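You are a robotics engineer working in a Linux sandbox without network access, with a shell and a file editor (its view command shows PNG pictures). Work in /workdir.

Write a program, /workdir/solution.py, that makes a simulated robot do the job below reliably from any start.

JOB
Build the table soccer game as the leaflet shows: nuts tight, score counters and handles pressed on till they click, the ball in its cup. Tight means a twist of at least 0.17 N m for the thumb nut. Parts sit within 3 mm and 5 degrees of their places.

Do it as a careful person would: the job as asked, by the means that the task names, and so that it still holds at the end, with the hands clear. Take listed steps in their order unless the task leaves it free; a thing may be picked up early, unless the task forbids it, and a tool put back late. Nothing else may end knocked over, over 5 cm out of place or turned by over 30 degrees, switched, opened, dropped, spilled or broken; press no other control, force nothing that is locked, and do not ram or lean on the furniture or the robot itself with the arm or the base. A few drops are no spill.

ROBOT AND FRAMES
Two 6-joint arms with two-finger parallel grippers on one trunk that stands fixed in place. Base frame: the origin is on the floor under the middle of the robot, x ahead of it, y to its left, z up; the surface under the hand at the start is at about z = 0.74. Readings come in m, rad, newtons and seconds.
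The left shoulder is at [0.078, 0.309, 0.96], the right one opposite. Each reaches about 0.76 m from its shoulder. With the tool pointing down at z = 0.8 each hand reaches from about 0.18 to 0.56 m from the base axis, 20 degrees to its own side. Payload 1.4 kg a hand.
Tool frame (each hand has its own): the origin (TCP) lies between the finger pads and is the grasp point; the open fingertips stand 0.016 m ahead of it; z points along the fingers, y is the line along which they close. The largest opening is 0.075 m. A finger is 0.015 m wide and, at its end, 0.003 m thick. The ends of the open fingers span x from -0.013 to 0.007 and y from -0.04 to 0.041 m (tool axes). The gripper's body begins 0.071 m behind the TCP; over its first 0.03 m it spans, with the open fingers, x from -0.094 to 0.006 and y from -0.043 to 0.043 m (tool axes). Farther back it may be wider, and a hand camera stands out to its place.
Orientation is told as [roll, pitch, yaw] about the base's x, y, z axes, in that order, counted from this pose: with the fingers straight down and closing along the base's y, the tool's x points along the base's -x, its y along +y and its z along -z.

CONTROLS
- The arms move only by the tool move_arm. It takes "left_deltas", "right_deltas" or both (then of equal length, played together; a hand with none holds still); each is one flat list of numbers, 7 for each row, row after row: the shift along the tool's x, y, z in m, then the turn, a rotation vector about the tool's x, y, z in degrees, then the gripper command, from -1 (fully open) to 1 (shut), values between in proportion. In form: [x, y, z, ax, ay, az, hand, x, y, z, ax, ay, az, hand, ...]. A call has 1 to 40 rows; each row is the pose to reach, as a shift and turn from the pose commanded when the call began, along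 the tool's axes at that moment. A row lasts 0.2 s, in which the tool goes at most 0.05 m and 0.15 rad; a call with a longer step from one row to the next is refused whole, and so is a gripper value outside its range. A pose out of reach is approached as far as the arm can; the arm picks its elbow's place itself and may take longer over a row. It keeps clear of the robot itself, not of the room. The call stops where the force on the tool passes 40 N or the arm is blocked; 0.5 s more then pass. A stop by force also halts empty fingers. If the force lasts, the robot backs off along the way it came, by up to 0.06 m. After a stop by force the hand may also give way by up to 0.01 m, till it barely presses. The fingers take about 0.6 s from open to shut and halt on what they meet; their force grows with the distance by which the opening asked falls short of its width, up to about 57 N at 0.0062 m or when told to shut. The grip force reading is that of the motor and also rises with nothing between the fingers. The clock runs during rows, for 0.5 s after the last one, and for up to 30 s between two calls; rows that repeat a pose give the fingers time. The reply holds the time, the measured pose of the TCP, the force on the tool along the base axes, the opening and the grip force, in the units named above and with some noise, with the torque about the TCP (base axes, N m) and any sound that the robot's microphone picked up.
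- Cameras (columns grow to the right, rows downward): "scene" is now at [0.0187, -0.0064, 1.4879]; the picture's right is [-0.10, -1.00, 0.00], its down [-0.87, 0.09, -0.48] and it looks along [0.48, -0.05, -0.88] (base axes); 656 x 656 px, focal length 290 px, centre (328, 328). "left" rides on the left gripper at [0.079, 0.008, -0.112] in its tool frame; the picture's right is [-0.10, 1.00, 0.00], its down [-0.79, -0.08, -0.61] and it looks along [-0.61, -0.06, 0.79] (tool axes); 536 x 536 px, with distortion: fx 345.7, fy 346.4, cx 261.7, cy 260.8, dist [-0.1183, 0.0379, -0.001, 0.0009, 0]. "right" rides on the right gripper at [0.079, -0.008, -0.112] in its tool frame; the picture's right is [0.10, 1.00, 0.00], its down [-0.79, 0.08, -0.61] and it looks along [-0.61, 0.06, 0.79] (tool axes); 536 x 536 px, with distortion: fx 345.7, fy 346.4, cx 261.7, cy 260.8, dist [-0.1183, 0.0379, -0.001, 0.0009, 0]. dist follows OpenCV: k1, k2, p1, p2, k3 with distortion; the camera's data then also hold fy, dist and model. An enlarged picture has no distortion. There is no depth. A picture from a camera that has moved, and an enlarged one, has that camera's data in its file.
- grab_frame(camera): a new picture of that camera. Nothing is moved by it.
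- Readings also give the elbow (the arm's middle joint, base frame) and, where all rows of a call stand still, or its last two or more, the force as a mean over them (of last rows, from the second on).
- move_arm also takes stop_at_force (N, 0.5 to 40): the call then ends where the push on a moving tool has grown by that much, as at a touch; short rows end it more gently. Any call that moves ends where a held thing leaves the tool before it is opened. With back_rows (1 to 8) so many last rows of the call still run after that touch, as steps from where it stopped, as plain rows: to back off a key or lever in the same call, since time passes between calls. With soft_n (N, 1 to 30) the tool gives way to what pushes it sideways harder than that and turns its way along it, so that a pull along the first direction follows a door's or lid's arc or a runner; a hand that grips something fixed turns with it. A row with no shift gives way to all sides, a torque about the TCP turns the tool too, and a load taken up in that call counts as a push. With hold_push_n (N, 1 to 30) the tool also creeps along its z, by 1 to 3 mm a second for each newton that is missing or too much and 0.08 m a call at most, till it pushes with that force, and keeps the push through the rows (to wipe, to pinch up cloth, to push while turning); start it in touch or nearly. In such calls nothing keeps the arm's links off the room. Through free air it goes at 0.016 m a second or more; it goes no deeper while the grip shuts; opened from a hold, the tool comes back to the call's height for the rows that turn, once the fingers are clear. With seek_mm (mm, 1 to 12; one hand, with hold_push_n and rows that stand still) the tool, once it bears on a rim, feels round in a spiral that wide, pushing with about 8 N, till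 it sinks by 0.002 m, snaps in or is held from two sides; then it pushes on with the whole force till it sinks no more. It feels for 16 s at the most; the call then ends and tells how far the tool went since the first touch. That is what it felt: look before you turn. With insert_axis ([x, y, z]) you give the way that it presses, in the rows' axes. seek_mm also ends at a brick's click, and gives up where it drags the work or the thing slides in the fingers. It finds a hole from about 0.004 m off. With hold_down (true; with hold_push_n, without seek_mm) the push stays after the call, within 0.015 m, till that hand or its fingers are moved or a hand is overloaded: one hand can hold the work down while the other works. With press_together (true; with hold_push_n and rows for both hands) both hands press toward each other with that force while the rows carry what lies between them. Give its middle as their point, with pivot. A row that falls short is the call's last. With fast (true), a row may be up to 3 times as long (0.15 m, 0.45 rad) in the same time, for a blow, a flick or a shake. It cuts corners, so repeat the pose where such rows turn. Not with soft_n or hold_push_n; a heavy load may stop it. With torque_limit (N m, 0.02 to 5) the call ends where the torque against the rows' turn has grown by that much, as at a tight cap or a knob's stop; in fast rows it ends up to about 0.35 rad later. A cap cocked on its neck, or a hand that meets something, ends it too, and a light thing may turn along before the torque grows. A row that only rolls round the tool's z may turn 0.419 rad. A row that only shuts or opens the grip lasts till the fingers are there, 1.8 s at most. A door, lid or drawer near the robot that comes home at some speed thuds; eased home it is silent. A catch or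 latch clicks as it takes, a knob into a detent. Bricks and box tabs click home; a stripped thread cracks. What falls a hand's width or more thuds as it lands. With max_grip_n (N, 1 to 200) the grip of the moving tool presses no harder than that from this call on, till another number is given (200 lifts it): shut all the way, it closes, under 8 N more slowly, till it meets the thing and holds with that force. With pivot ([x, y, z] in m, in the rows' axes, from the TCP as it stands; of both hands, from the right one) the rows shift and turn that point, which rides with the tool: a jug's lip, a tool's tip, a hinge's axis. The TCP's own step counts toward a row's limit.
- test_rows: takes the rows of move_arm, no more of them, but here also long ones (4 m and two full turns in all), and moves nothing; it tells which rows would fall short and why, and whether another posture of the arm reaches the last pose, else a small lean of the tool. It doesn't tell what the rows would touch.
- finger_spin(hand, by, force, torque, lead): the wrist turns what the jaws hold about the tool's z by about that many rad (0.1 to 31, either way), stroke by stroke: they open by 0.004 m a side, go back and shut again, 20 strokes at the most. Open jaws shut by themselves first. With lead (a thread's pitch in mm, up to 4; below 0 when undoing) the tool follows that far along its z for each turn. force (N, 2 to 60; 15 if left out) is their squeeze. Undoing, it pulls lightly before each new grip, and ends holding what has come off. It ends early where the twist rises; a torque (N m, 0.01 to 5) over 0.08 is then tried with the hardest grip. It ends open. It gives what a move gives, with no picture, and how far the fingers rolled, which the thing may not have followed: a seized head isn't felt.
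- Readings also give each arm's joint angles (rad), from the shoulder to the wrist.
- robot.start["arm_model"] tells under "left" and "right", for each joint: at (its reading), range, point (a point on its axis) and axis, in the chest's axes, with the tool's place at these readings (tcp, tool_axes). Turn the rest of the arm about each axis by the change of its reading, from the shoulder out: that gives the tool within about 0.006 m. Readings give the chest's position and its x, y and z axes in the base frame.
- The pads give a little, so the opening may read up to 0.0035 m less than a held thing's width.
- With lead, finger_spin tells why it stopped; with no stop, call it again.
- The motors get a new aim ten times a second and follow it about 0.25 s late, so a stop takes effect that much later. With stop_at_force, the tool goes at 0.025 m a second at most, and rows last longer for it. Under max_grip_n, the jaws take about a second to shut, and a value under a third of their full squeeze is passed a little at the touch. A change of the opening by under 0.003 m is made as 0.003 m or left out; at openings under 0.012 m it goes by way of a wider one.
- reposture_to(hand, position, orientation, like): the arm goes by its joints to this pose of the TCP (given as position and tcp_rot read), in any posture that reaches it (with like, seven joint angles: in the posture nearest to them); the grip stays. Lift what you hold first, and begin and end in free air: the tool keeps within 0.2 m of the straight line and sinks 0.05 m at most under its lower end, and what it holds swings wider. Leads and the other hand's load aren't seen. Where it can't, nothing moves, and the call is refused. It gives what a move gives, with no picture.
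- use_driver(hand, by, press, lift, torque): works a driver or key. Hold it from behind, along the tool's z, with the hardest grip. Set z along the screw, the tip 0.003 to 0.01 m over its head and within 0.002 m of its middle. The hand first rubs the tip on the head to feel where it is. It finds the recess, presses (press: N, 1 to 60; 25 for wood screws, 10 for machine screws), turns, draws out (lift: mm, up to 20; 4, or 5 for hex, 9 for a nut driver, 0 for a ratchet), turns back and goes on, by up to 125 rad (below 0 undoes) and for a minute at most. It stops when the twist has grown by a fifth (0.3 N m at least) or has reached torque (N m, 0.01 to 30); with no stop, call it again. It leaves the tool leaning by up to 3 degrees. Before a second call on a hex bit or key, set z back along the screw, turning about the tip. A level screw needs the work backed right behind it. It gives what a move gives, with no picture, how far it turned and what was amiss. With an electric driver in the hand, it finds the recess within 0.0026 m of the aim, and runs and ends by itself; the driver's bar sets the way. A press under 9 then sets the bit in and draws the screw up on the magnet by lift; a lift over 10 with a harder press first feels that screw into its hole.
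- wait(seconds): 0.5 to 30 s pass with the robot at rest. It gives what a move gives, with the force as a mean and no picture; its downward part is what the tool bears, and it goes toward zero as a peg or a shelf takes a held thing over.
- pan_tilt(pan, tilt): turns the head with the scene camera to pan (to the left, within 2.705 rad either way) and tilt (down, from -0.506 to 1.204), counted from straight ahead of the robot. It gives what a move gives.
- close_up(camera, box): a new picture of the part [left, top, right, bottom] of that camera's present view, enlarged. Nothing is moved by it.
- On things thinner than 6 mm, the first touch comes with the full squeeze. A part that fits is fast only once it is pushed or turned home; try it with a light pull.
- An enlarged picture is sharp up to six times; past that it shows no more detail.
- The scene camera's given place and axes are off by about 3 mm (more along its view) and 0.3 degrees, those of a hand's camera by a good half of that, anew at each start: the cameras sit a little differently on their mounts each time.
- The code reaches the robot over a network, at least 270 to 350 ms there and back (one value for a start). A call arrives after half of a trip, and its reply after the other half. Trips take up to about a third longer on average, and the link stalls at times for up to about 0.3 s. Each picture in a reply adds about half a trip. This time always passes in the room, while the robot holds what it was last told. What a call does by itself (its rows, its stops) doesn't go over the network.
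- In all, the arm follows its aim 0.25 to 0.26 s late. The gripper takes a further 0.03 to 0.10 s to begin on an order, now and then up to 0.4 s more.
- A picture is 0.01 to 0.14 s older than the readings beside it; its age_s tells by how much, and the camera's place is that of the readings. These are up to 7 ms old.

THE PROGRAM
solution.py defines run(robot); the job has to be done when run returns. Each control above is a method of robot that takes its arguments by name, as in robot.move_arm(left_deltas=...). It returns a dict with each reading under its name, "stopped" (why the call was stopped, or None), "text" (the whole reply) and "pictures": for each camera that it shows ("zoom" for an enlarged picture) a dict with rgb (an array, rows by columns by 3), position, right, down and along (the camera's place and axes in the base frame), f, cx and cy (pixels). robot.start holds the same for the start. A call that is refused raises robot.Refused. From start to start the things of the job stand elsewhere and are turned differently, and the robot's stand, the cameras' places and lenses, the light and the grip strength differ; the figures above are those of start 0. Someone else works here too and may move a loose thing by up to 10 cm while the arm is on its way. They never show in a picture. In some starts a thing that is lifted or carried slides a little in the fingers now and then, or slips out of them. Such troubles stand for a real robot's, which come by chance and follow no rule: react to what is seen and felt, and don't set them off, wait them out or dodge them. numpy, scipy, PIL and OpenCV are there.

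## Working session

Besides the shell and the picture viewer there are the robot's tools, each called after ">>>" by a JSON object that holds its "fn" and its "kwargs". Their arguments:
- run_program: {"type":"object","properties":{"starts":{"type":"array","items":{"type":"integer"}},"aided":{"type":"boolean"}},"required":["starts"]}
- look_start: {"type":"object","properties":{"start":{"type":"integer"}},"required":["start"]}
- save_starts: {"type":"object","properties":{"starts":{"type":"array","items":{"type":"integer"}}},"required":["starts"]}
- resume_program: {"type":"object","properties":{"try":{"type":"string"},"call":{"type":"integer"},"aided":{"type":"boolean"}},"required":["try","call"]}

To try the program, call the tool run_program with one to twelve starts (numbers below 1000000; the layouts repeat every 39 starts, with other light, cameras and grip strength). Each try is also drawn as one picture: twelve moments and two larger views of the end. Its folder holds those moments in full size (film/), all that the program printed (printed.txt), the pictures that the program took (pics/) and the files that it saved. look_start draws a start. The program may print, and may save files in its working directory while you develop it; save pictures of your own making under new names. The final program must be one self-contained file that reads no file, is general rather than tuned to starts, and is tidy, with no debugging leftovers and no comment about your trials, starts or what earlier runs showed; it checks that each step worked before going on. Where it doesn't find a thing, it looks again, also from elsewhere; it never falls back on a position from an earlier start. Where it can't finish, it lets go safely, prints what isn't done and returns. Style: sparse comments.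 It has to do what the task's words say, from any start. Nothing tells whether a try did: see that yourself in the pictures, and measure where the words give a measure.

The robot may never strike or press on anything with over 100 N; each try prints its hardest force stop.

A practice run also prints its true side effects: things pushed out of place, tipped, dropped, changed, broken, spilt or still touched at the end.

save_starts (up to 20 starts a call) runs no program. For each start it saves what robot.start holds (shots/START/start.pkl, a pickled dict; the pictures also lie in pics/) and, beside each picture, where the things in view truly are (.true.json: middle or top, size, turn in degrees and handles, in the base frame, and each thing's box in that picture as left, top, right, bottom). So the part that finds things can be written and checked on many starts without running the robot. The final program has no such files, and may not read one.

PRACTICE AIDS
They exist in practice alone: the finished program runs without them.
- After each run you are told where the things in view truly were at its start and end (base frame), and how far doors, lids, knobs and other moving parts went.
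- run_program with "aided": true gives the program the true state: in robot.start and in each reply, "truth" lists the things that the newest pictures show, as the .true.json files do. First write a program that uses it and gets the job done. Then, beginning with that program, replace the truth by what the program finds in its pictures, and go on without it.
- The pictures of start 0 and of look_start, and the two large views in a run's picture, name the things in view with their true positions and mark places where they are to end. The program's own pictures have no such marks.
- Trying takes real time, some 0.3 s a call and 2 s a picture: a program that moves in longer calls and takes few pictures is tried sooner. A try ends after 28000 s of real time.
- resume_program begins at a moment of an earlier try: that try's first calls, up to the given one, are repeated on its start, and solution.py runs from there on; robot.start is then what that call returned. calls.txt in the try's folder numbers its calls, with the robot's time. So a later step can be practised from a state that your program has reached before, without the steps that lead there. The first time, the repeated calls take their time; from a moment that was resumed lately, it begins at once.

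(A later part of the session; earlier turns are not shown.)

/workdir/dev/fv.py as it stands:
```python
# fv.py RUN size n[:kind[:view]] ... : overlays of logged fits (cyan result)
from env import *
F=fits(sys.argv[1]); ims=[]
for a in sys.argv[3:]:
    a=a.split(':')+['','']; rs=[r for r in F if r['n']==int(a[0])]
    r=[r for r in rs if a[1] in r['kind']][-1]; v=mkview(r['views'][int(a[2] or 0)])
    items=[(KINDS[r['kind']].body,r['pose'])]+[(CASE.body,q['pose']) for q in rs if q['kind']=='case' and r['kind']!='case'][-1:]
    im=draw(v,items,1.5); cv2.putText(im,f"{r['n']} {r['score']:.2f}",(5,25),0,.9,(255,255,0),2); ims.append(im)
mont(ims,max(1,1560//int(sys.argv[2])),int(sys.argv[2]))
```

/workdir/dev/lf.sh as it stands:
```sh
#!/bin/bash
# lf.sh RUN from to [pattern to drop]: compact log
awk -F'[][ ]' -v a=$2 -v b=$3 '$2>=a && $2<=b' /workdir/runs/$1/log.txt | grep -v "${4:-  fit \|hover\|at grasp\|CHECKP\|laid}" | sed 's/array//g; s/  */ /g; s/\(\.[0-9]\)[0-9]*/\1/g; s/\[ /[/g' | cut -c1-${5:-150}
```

View /tmp/m.png

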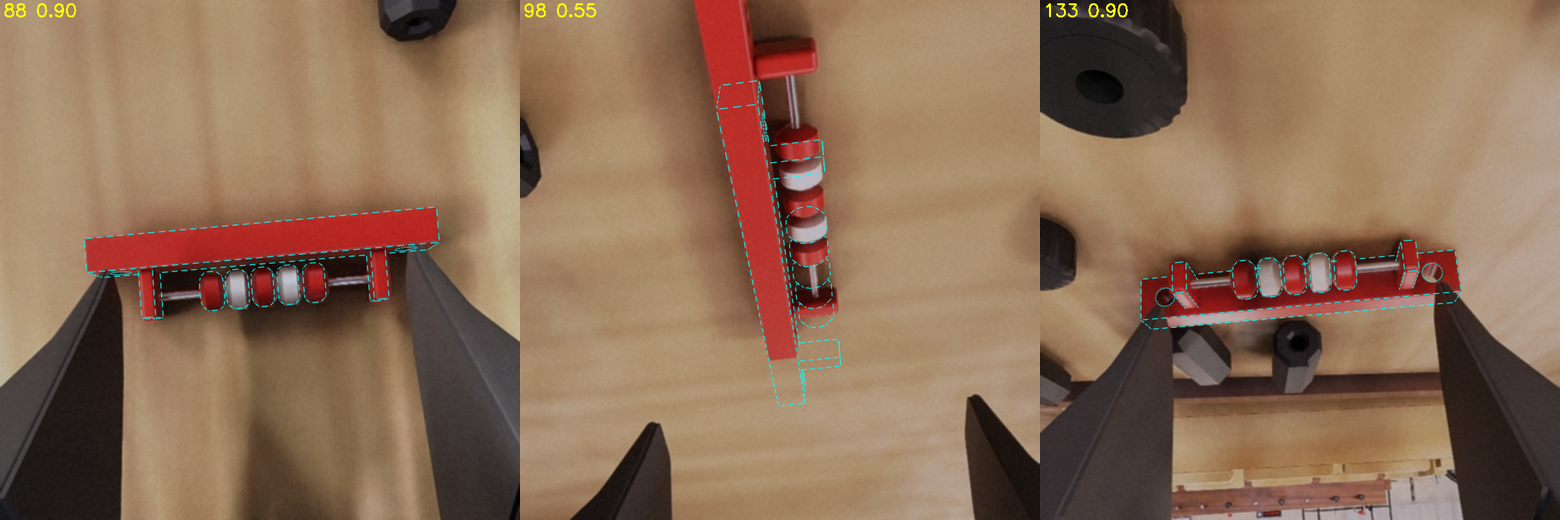

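```bash
cd /workdir/dev; export OMP_NUM_THREADS=1; ./lf.sh 041_start5 373 396 "CHECKP\|route" 130;  ./lf.sh 041_start5 528 537 "CHECKP\|route" 130; python3 fv.py 041_start5 520 296:rail 299:rail 320:rail 379:rail 387:rail 533:counter
```

```text
[373 818s] fit case [0.3 1.4 0.4 -0.2 0.0 0.8] 0.9 = 0.9 0.9 795
[373 818s] case off [-0.5 4.0 0. 0. 0. 1.5]
[376 828s] fit side rail [0. 1.4 -0.4 -0.0 0.2 -0.1 ] 0.7 = 0.6 0.7 86
[379 834s] fit side rail [-0.6 2.0 0.0 -0.0 -0.0 0.2] 0.0 = 0.0 0.0 6
[379 834s] fit side rail [0.0 21.6 0.0 0.0 0.0 -0.1] 0.3 = 0.2 0.4 27
[379 834s] hover [0.6 0.4 -0.7 -0.1 0.0 0.0]
[380 840s] at grasp [-0.8 1.1 -0.7 -0.3 0.1 -0.1]
[382 843s] width 0.0 18.0 [-0.9 1.0 0.3 -0.2 0.0 -0.1]
[387 852s] fit side rail [0. 2.6 0.0 -0.0 -0.0 0.2] 0.0 = 0.0 0.0 9
[387 852s] fit side rail [-2.5 20.7 -0.9 -0.0 -0.1 0.5] 0.7 = 0.5 0.7 61
[389 856s] fit side rail [0. 2.5 0.1 -0.0 0.1 -0.3] 0.8 = 0.6 0.7 55
[392 862s] fit side rail [-0. -2.7 -0.2 0.0 0.1 0.3] 0.6 = 0.5 0.5 48
[392 862s] hover [1.2 -1.9 -0.4 -0.0 0.4 0.1]
[393 868s] at grasp [0.5 0.6 0.6 0.0 0.3 -0.0]
[395 870s] width 16.9 18.0 [0.4 0.3 0.5 -0.1 0.3 -0.2]
[528 1140s] fit case [-1.2 -0.9 0.8 -0.0 0.0 -0.1] 0.9 = 0.8 0.8 546
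[528 1140s] fit thumb nut [-0.3 0.1 0.4 1.4 0.0 -10.4] 0.8 = 0.6 0.9 70
[528 1140s] fit thumb nut [-0.4 -0.1 1.1 1.5 -0.0 -2.3] 0.8 = 0.7 0.9 72
[528 1140s] seated thumb nut [-0.3 0.1 0.4 1.4 0.0 -10.4] 0.8
[528 1140s] DONE thumb nut
[530 1146s] fit red score counter [-1.3 0.2 -7.2 0.2 -0.0 -0.1] 0.8 = 0.8 0.5 198
[533 1151s] fit red score counter [0.2 -1.2 0.2 0.0 -0.8 -1. ] 0.7 = 0.8 0.4 140
[533 1151s] hover [-1.0 0.2 -1.3 -0.9 -0.9 0.3]
[534 1157s] at grasp [-0.6 2.0 1.5 -0.0 -0.1 -0.0]
[536 1160s] width 22.7 23.7 [-0.2 2.4 2.1 -0.5 0.0 0.0]
[537 1164s] STOPPED move_arm stopped in row 19 (left hand): the held thing left the tool; the commanded pose is now the measured o
[537 1164s] heard thud
```

View /tmp/m.png

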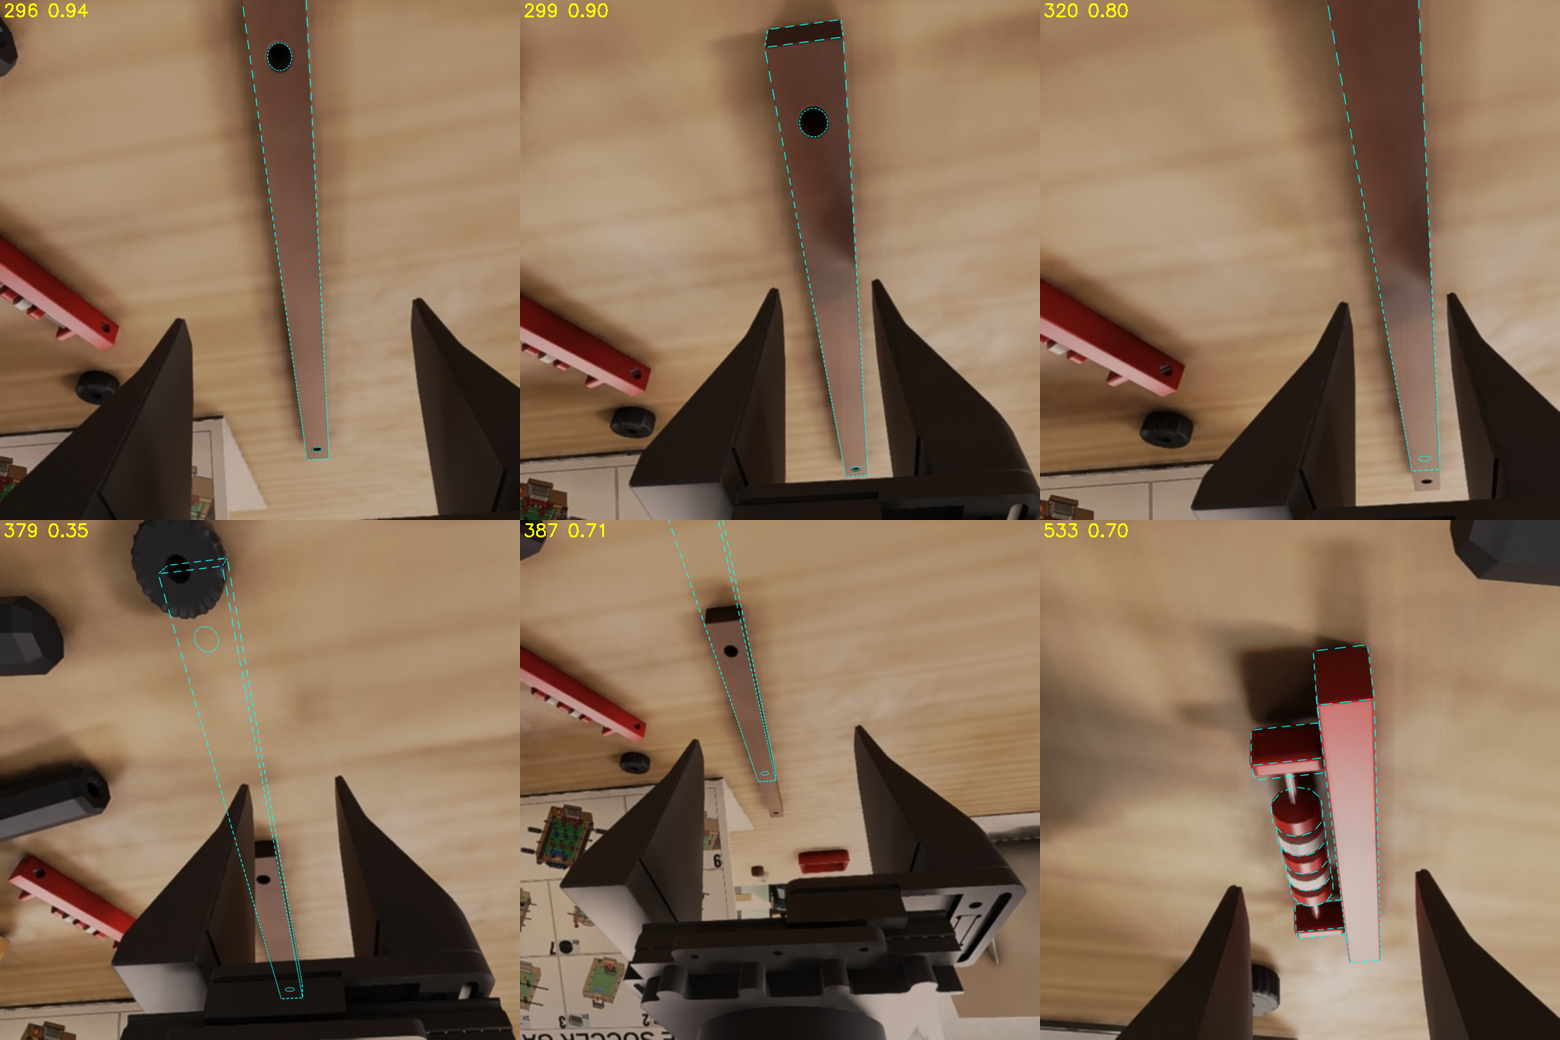

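```bash
cd /workdir/dev; export OMP_NUM_THREADS=1; ./lf.sh 041_start3 524 543 "CHECKP\|fit case" 130; ./lf.sh 041_start3 629 700 "  fit \|hover\|at grasp\|CHECKP\|laid\|peck\|slide\|press\|poke\|seated" 130 | head -30; ./lf.sh 041_start5 839 9999 "  fit \|hover\|at grasp\|CHECKP\|laid\|peck\|slide\|press\|poke\|seated" 130 | head -20; ls ../runs/041_start3/*.pkl ../runs/041_start5/state* | xargs -n1 basename | tr '\n' ' '; ls ../runs/041_start5/film; python3 fv.py 041_start3 520 537:rod:0 540:rod:0 540:rod:1
```

```text
[525 1228s] width 10.3 10.0 [0.0 -0.7 0.6 0.2 0.0 -0.1]
[528 1235s] fit red defense rod [3.1 -0.9 0.7 -0.2 -0.5 0.6] 0.5 = 0.6 0.2 113
[528 1235s] fit red defense rod [2.0 -12.0 -0.8 -11.0 -1.6 0.6] 0.5 = 0.7 0.3 95
[531 1240s] fit red defense rod [3.3 -1.3 0.7 -0.5 -1.1 0.7] 0.5 = 0.6 0.3 108
[531 1240s] fit red defense rod [-0.9 -10.5 -0.8 -11.0 -1.3 0.3] 0.6 = 0.7 0.3 91
[531 1240s] peck 0 sunk -2.2 track [0.1 1.4 -0.3] off [-2.1 2.5 9.1 0.1 -0.5 -0.0]
[534 1245s] fit red defense rod [3.4 -1.2 0.5 -0.3 -1.5 0.8] 0.5 = 0.6 0.3 113
[534 1245s] fit red defense rod [-1.2 -11.3 -0.3 -13.0 -1.2 0.5] 0.6 = 0.7 0.4 86
[534 1245s] peck 0 sunk -2.0 track [-0.5 -0.0 0.3] off [-3.3 -9.1 9. -12.5 -1.0 0.4]
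[537 1254s] fit red defense rod [-0.1 1.6 0.5 0.2 0.0 -0.2] 0.6 = 0.7 0.4 115
[537 1254s] fit red defense rod [-0.0 2.0 1.1 0.4 0.1 -0.2] 0.6 = 0.7 0.4 116
[537 1254s] peck 0 sunk -7.4 track [3. -2.8 4.4] off [0.6 4.2 14.3 -1.9 -0.7 -0.0]
[540 1261s] fit red defense rod [-0.0 -3.3 0.7 -3.4 -0.0 -0.0] 0.6 = 0.5 0.5 66
[540 1261s] fit red defense rod [0.9 1.5 9.5 -12.6 0.1 1.0] 0.8 = 0.7 0.7 83
[540 1261s] peck 8 sunk -1.5 track [0.3 0.6 -9.1] off [1.1 3.9 8.5 -14.2 -0.2 1.2]
[543 1270s] fit red defense rod [0.7 0.2 0.7 -0.6 0.1 0.3 ] 0.7 = 0.7 0.5 106
[543 1270s] peck 8 sunk -90.1 track [5.2 -9.3 71.7 ] off [3.0 -17.0 97.0 -26.2 -6.1 0.2]
[629 1504s] TROUBLE test drop
[633 1508s] found side rail [499.4 -62.2 ] 45 0.1
[639 1524s] route side rail 3 hops 12.4 left 104 checks [490. 255.] tilts 7.0 7.0
[648 1550s] width 16.9 18.0 [-0.9 0.3 -0.2 -0.1 0.0 0.0]
[654 1562s] route side rail 2 hops 9.1 right 26 checks [535. -405.] tilts 45.0 45.0
[663 1586s] width 17.2 18.0 [-0.9 -0.4 -1.1 0.1 -0.1 0.0]
[669 1602s] route side rail 1 hops 2.4 right 6 checks [487.0 -184.8] tilts 7.0 7.0
[677 1622s] width 16.9 18.0 [0.5 -0.1 0.3 0.1 0.1 0.0]
[692 1645s] DONE side rail
[692 1645s] TROUBLE it cannot be brought to its place
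[697 1656s] stand side rail 1.1 [500. -140.] 21 [3.9 0. ]
[697 1656s] route case 1 hops 2.7 right 24 checks [500. -140.] tilts 0.0 0.0
[846 1864s] width 21.1 22.0 [-1.0 -3.1 0.2 0.1 0.0 0. ]
[852 1878s] route ball 1 hops 2.2 left 248 checks [325.7 -124.0] tilts 0.0 0.0
[861 1906s] width 21.1 22.0 [2.6 -1.0 1.0 0.3 0.3 -0.2]
[862 1910s] TEST DROP ball case [388.4 -75.4 858.4]
[863 1912s] TROUBLE test drop
[907 2002s] Traceback (most recent call last):
fits.pkl state0064.pkl state0516.pkl state0617.pkl state0692.pkl tape00.pkl tape01.pkl tape02.pkl tape03.pkl tape04.pkl tape05.pkl state0064.pkl state0146.pkl state0171.pkl state0220.pkl state0270.pkl state0293.pkl state0478.pkl state0528.pkl state0812.pkl state0907.pkl 00_0s.png
01_48s.png
02_104s.png
03_174s.png
04_277s.png
05_427s.png
06_699s.png
07_862s.png
08_1069s.png
09_1320s.png
10_1637s.png
11_2003s.png
```

View /tmp/m.png

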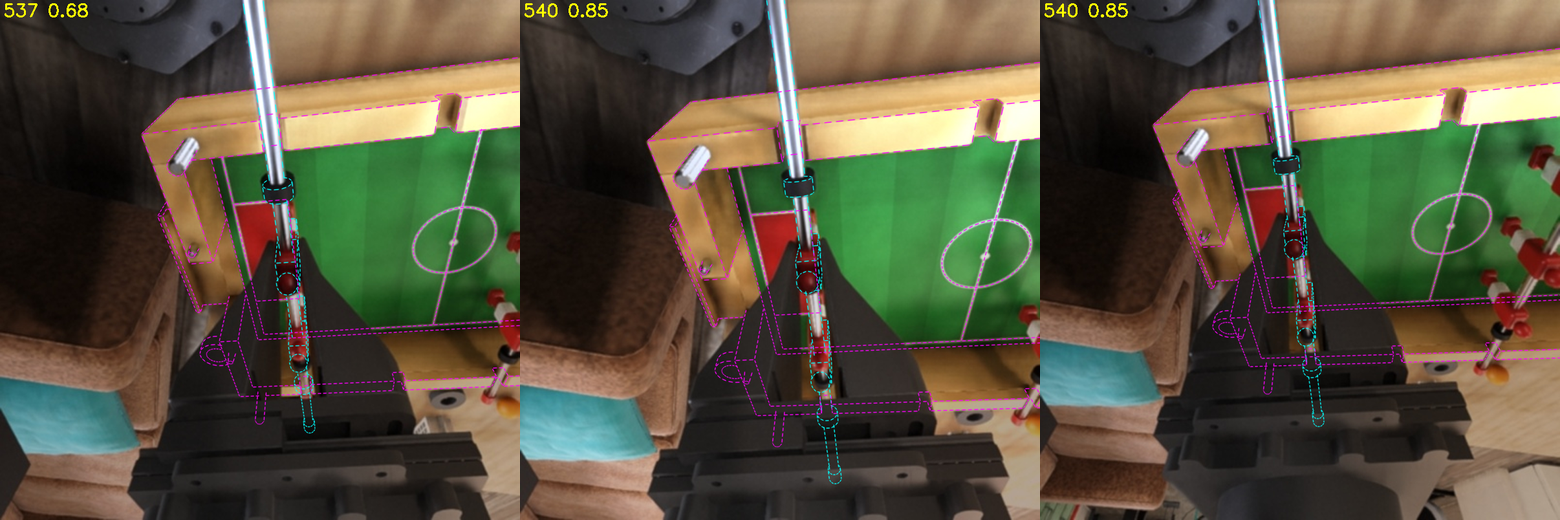

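```bash
cd /workdir; ls; ls src dev; wc -l src/*
```

```text
dev
pics
runs
shots
solution.py
src
start0
dev:
_cfg.py
ba.py
ba2.py
build.py
cal1.py
cal2.py
casefit.py
casefit2.py
ck.py
det.py
dr.sh
dry.py
e1.py
e2.py
e3.py
e4.py
env.py
fric.py
fv.py
go.py
kin0.py
kinfit.py
kinfit0.py
lay.py
layouts.pkl
lf.sh
lg.sh
mont.py
mosaic.py
p_goal.py
p_rod.py
p_small.py
pfit.py
plot.py
pm.py
rec.py
recal.py
rp.py
sights.pkl
sights.py
sub.py
t.py
t2.py
t3.py
t4.py
t5.py
t6.py
t7.py
tq.py
vm.py
vt.py
x0.py
x1.py
x2.py
x3.py
x4.py
x5.py
x6.py
x7.py
x8.py

src:
a_base.py
a_kin.py
b_solid.py
c_parts.py
c_tints.py
c_types.py
d_fit.py
e_arm.py
f_calib.py
g_find.py
h_scene.py
i_plan.py
j_hands.py
k_job.py
    70 src/a_base.py
    48 src/a_kin.py
    87 src/b_solid.py
    76 src/c_parts.py
    65 src/c_tints.py
   128 src/c_types.py
   198 src/d_fit.py
   285 src/e_arm.py
    80 src/f_calib.py
    82 src/g_find.py
   280 src/h_scene.py
   198 src/i_plan.py
   327 src/j_hands.py
   406 src/k_job.py
  2330 total
--- context 8
Real time: ~1 s per sim s early, ~2.2 s late (more contacts); a full job ~100+ min. Files >40MB lost on restart. Run 040 = first full-pipeline batch.
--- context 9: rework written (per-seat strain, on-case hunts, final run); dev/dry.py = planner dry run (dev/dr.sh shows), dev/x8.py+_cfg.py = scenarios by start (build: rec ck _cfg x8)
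```

```bash
cd /workdir; cat src/a_base.py src/a_kin.py src/b_solid.py
```

```text
"""Builds the table soccer game with two arms, guided by the hand cameras."""
import functools
import itertools

import cv2
import numpy as np
from scipy.spatial.transform import Rotation

MM = 1e-3
TABLE = 0.74
X, Y, Z = np.eye(3)
DOWN = np.diag([-1.0, 1.0, -1.0])
norm = np.linalg.norm
rad = np.radians


# ---------------------------------------------------------------- frames

def turn(w):
    return cv2.Rodrigues(np.asarray(w, float))[0]


def rotvec(R):
    return Rotation.from_matrix(R).as_rotvec()


def frame(p=(0, 0, 0), R=None):
    T = np.eye(4)
    T[:3, 3] = p
    if R is not None:
        T[:3, :3] = R
    return T


def flat(x, y, yaw, z=TABLE):
    return frame((x, y, z), turn(Z * yaw))


def inv(T):
    return frame(-T[:3, :3].T @ T[:3, 3], T[:3, :3].T)


def put(T, P):
    return np.asarray(P, float) @ T[:3, :3].T + T[:3, 3]


def shifted(T, d):
    return frame(T[:3, 3] + d, T[:3, :3])


def nudge(T, v):
    return T @ frame(v[:3], turn(v[3:]))


def gap(A, B):
    """The shift and turn, in A's axes, that lead from A to B."""
    D = inv(A) @ B
    return np.r_[D[:3, 3], rotvec(D[:3, :3])]


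def yaw_of(T):
    return np.arctan2(T[1, 0], T[0, 0])


def wrap(a):
    return (a + np.pi) % (2 * np.pi) - np.pi


def unit(v):
    return v / np.maximum(norm(v, axis=-1, keepdims=True), 1e-12)


# ---------------------------------------------------------------- arm geometry

BASE = {"left": np.array([0.06, 0.3, 0.96]), "right": np.array([0.06, -0.3, 0.96])}
SHOULDER, UPPER, FORE, BEND, WRIST = 0.02, 0.264, 0.2522, 0.24, 0.0738
HAND = np.array([0.0443, 0.0, 0.1664])
LOW = np.array([-2.5, -1.53, BEND, -1.535, -1.535, -2.059])
HIGH = np.array([2.5, 2.05, 3.05, 1.535, 1.535, 2.059])


def joints(side, T):
    """Joint angles for tool poses; the elbow's falls below its limit where they are out of reach."""
    R = T[..., :3, :3]
    d = T[..., :3, 3] - R @ HAND - BASE[side]
    a = np.arctan2(d[..., 1], d[..., 0])
    ca, sa = np.cos(a)[..., None], np.sin(a)[..., None]
    R = R @ DOWN
    m0, m1, m2 = ca * R[..., 0, :] + sa * R[..., 1, :], ca * R[..., 1, :] - sa * R[..., 0, :], R[..., 2, :]
    pitch = np.arctan2(m0[..., 2], m2[..., 2])
    r = np.hypot(d[..., 0], d[..., 1]) - SHOULDER + WRIST * np.sin(pitch)
    z = d[..., 2] + WRIST * np.cos(pitch)
    k = (r * r + z * z - UPPER ** 2 - FORE ** 2) / (2 * UPPER * FORE)
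    e = np.arccos(np.clip(k, -1, 1))
    lift = np.arctan2(r, z) - np.arctan2(FORE * np.sin(e), UPPER + FORE * np.cos(e))
    return np.stack([a, lift, e + BEND - np.maximum(k - 1, 0), np.pi + pitch - lift - e - BEND,
                     -np.arcsin(np.clip(m1[..., 2], -1, 1)), np.arctan2(m1[..., 0], m1[..., 1])], -1)


def links(side, q):
    """The joints' axes and places, and the tool's pose."""
    A = turn(Z * q[0])
    out, across = A[:, 0], A[:, 1]
    shoulder = BASE[side] + SHOULDER * out
    elbow = shoulder + UPPER * (np.sin(q[1]) * out + np.cos(q[1]) * Z)
    fore = q[1] + q[2] - BEND
    wrist = elbow + FORE * (np.sin(fore) * out + np.cos(fore) * Z)
    P = A @ turn(Y * (q[1] + q[2] + q[3] - np.pi))
    centre = wrist - WRIST * P[:, 2]
    R = P @ turn(X * q[4]) @ turn(Z * q[5]) @ DOWN
    axes = np.array([Z, across, across, across, P[:, 0], -R[:, 2]])
    return axes, np.array([BASE[side], shoulder, elbow, wrist, centre, centre]), frame(centre + R @ HAND, R)


def weight_torques(axes, at, T):
    masses = [(1, 1.2, (at[1] + at[2]) / 2), (2, 1.0, (at[2] + at[3]) / 2), (3, 0.8, (at[3] + at[4]) / 2),
              (5, 0.8, put(T, (-0.04, 0, -0.11)))]
    return sum(np.sum(np.cross(p - at, -9.8 * m * Z) * axes, 1) * (np.arange(6) <= i) for i, m, p in masses)


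# ---------------------------------------------------------------- solid models (dimensions in mm)

def box(x0, x1, y0, y1, z0, z1):
    return np.array([[(x0, y0, z), (x1, y0, z), (x1, y1, z), (x0, y1, z)] for z in (z0, z1)], float)


def lathe(profile, at=(0, 0, 0), axis=2, sides=16):
    """A convex body of revolution from (height, radius) pairs."""
    a = (np.arange(sides) + 0.5) * 2 * np.pi / sides
    rings = np.array([np.c_[r * np.cos(a), r * np.sin(a), np.full(sides, h)] for h, r in profile])
    return np.roll(rings, axis - 2, axis=2) + at


def circle(r, at=(0, 0, 0), axis=2, sides=24):
    ring = lathe([(0, r)], at, axis, sides)[0]
    return list(zip(ring, np.roll(ring, -1, 0)))


def outline(*corners):
    return list(zip(corners[:-1], corners[1:]))


class Body:
    """Convex solids, with sample points on their edges and on marks drawn on them."""

    def __init__(self, solids, marks=(), stripes=(), step=4.0):
        self.solids = [np.asarray(s, float) * MM for s in solids]
        planes, self.first, edges = [], [], []
        for s in self.solids:
            mid, nxt = s.mean((0, 1)), np.roll(s, -1, 1)
            side = unit(np.cross(nxt[1:] - s[:-1], s[1:] - nxt[:-1]))
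            side *= np.sign(np.sum(side * (s[:-1] + nxt[1:] - 2 * mid), -1))[..., None]
            caps = [unit(np.cross(r[1] - r[0], r[2] - r[0])) for r in (s[0], s[-1])]
            caps = [n * np.sign(n @ (r[0] - mid)) for n, r in zip(caps, (s[0], s[-1]))]
            normals = np.r_[side.reshape(-1, 3), caps]
            self.first.append(sum(map(len, planes)))
            planes.append(np.c_[normals, -(s.reshape(-1, 3) @ normals.T).max(0)])
            bands = [np.tile(caps[0], (s.shape[1], 1)), *side, np.tile(caps[1], (s.shape[1], 1))]
            for i, ring in enumerate(s):
                edges += zip(ring, nxt[i], bands[i], bands[i + 1], itertools.repeat(0))
                if i:
                    edges += zip(s[i - 1], ring, bands[i], np.roll(bands[i], 1, 0), itertools.repeat(0))
        self.planes = np.concatenate(planes)
        for kind, lines in ((1, marks), (2, stripes)):
            edges += [(np.array(a) * MM, np.array(b) * MM, Z, Z, kind) for a, b in lines]
        rows = []
        for a, b, n1, n2, kind in edges:
            n = int(norm(b - a) / (step * MM) + 0.613) or 1
            rows += [np.r_[a + (b - a) * (i + 0.5) / n, unit(b - a), n1, n2, kind, norm(b - a) / n]
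                     for i in range(n)]
        rows = np.array(rows)
        p, n1, n2 = rows[:, :3], rows[:, 6:9], rows[:, 9:12]
        covered = self.inside(p + (n1 - n2) * 2e-4) != self.inside(p + (n2 - n1) * 2e-4)
        buried = self.inside(p + (n1 + n2) * 2e-4)
        square = np.abs(np.sum(n1 * n2, 1)) < 0.1
        rows = rows[(rows[:, 12] > 0) | ~(buried | (covered & square))]
        self.p, self.dir, self.n1, self.n2 = (rows[:, i:i + 3] for i in (0, 3, 6, 9))
        self.kind, self.length = rows[:, 12].astype(int), rows[:, 13]
        self.sharp = np.sum(self.n1 * self.n2, 1) < 0.3
        self.corners = np.concatenate([s.reshape(-1, 3) for s in self.solids])
        self.low, self.high = self.corners.min(0), self.corners.max(0)

    def distance(self, P):
        """A lower bound of each point's distance from the body; negative inside."""
        s = P @ self.planes[:, :3].T + self.planes[:, 3]
        return np.maximum.reduceat(s, self.first, 1).min(1)

    def inside(self, P):
        return self.distance(P) < 0

    def hides(self, P, eye, grow):
        sp = (P @ self.planes[:, :3].T + (self.planes[:, 3] - grow)).astype(np.float32)
        se = (self.planes[:, :3] @ eye + self.planes[:, 3] - grow).astype(np.float32)
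        t = sp / (sp - se + 1e-12)
        enter = np.where(sp > 0, np.where(se > 0, 2, t), 0)
        leave = np.where((se > 0) & (sp <= 0), t, 1)
        return (np.maximum.reduceat(enter, self.first, 1) < np.minimum.reduceat(leave, self.first, 1)).any(1)

    def seen(self, eye):
        """The samples that form a visible edge from this eye point, and which of them are outlines."""
        v = eye - self.p
        f1, f2 = np.sum(v * self.n1, 1) > 0, np.sum(v * self.n2, 1) > 0
        i = np.flatnonzero((f1 != f2) | (self.sharp & f1) | (self.kind > 0))
        i = i[~self.hides(self.p[i], eye, -0.15 * MM)]
        return i, (f1 != f2)[i]
```

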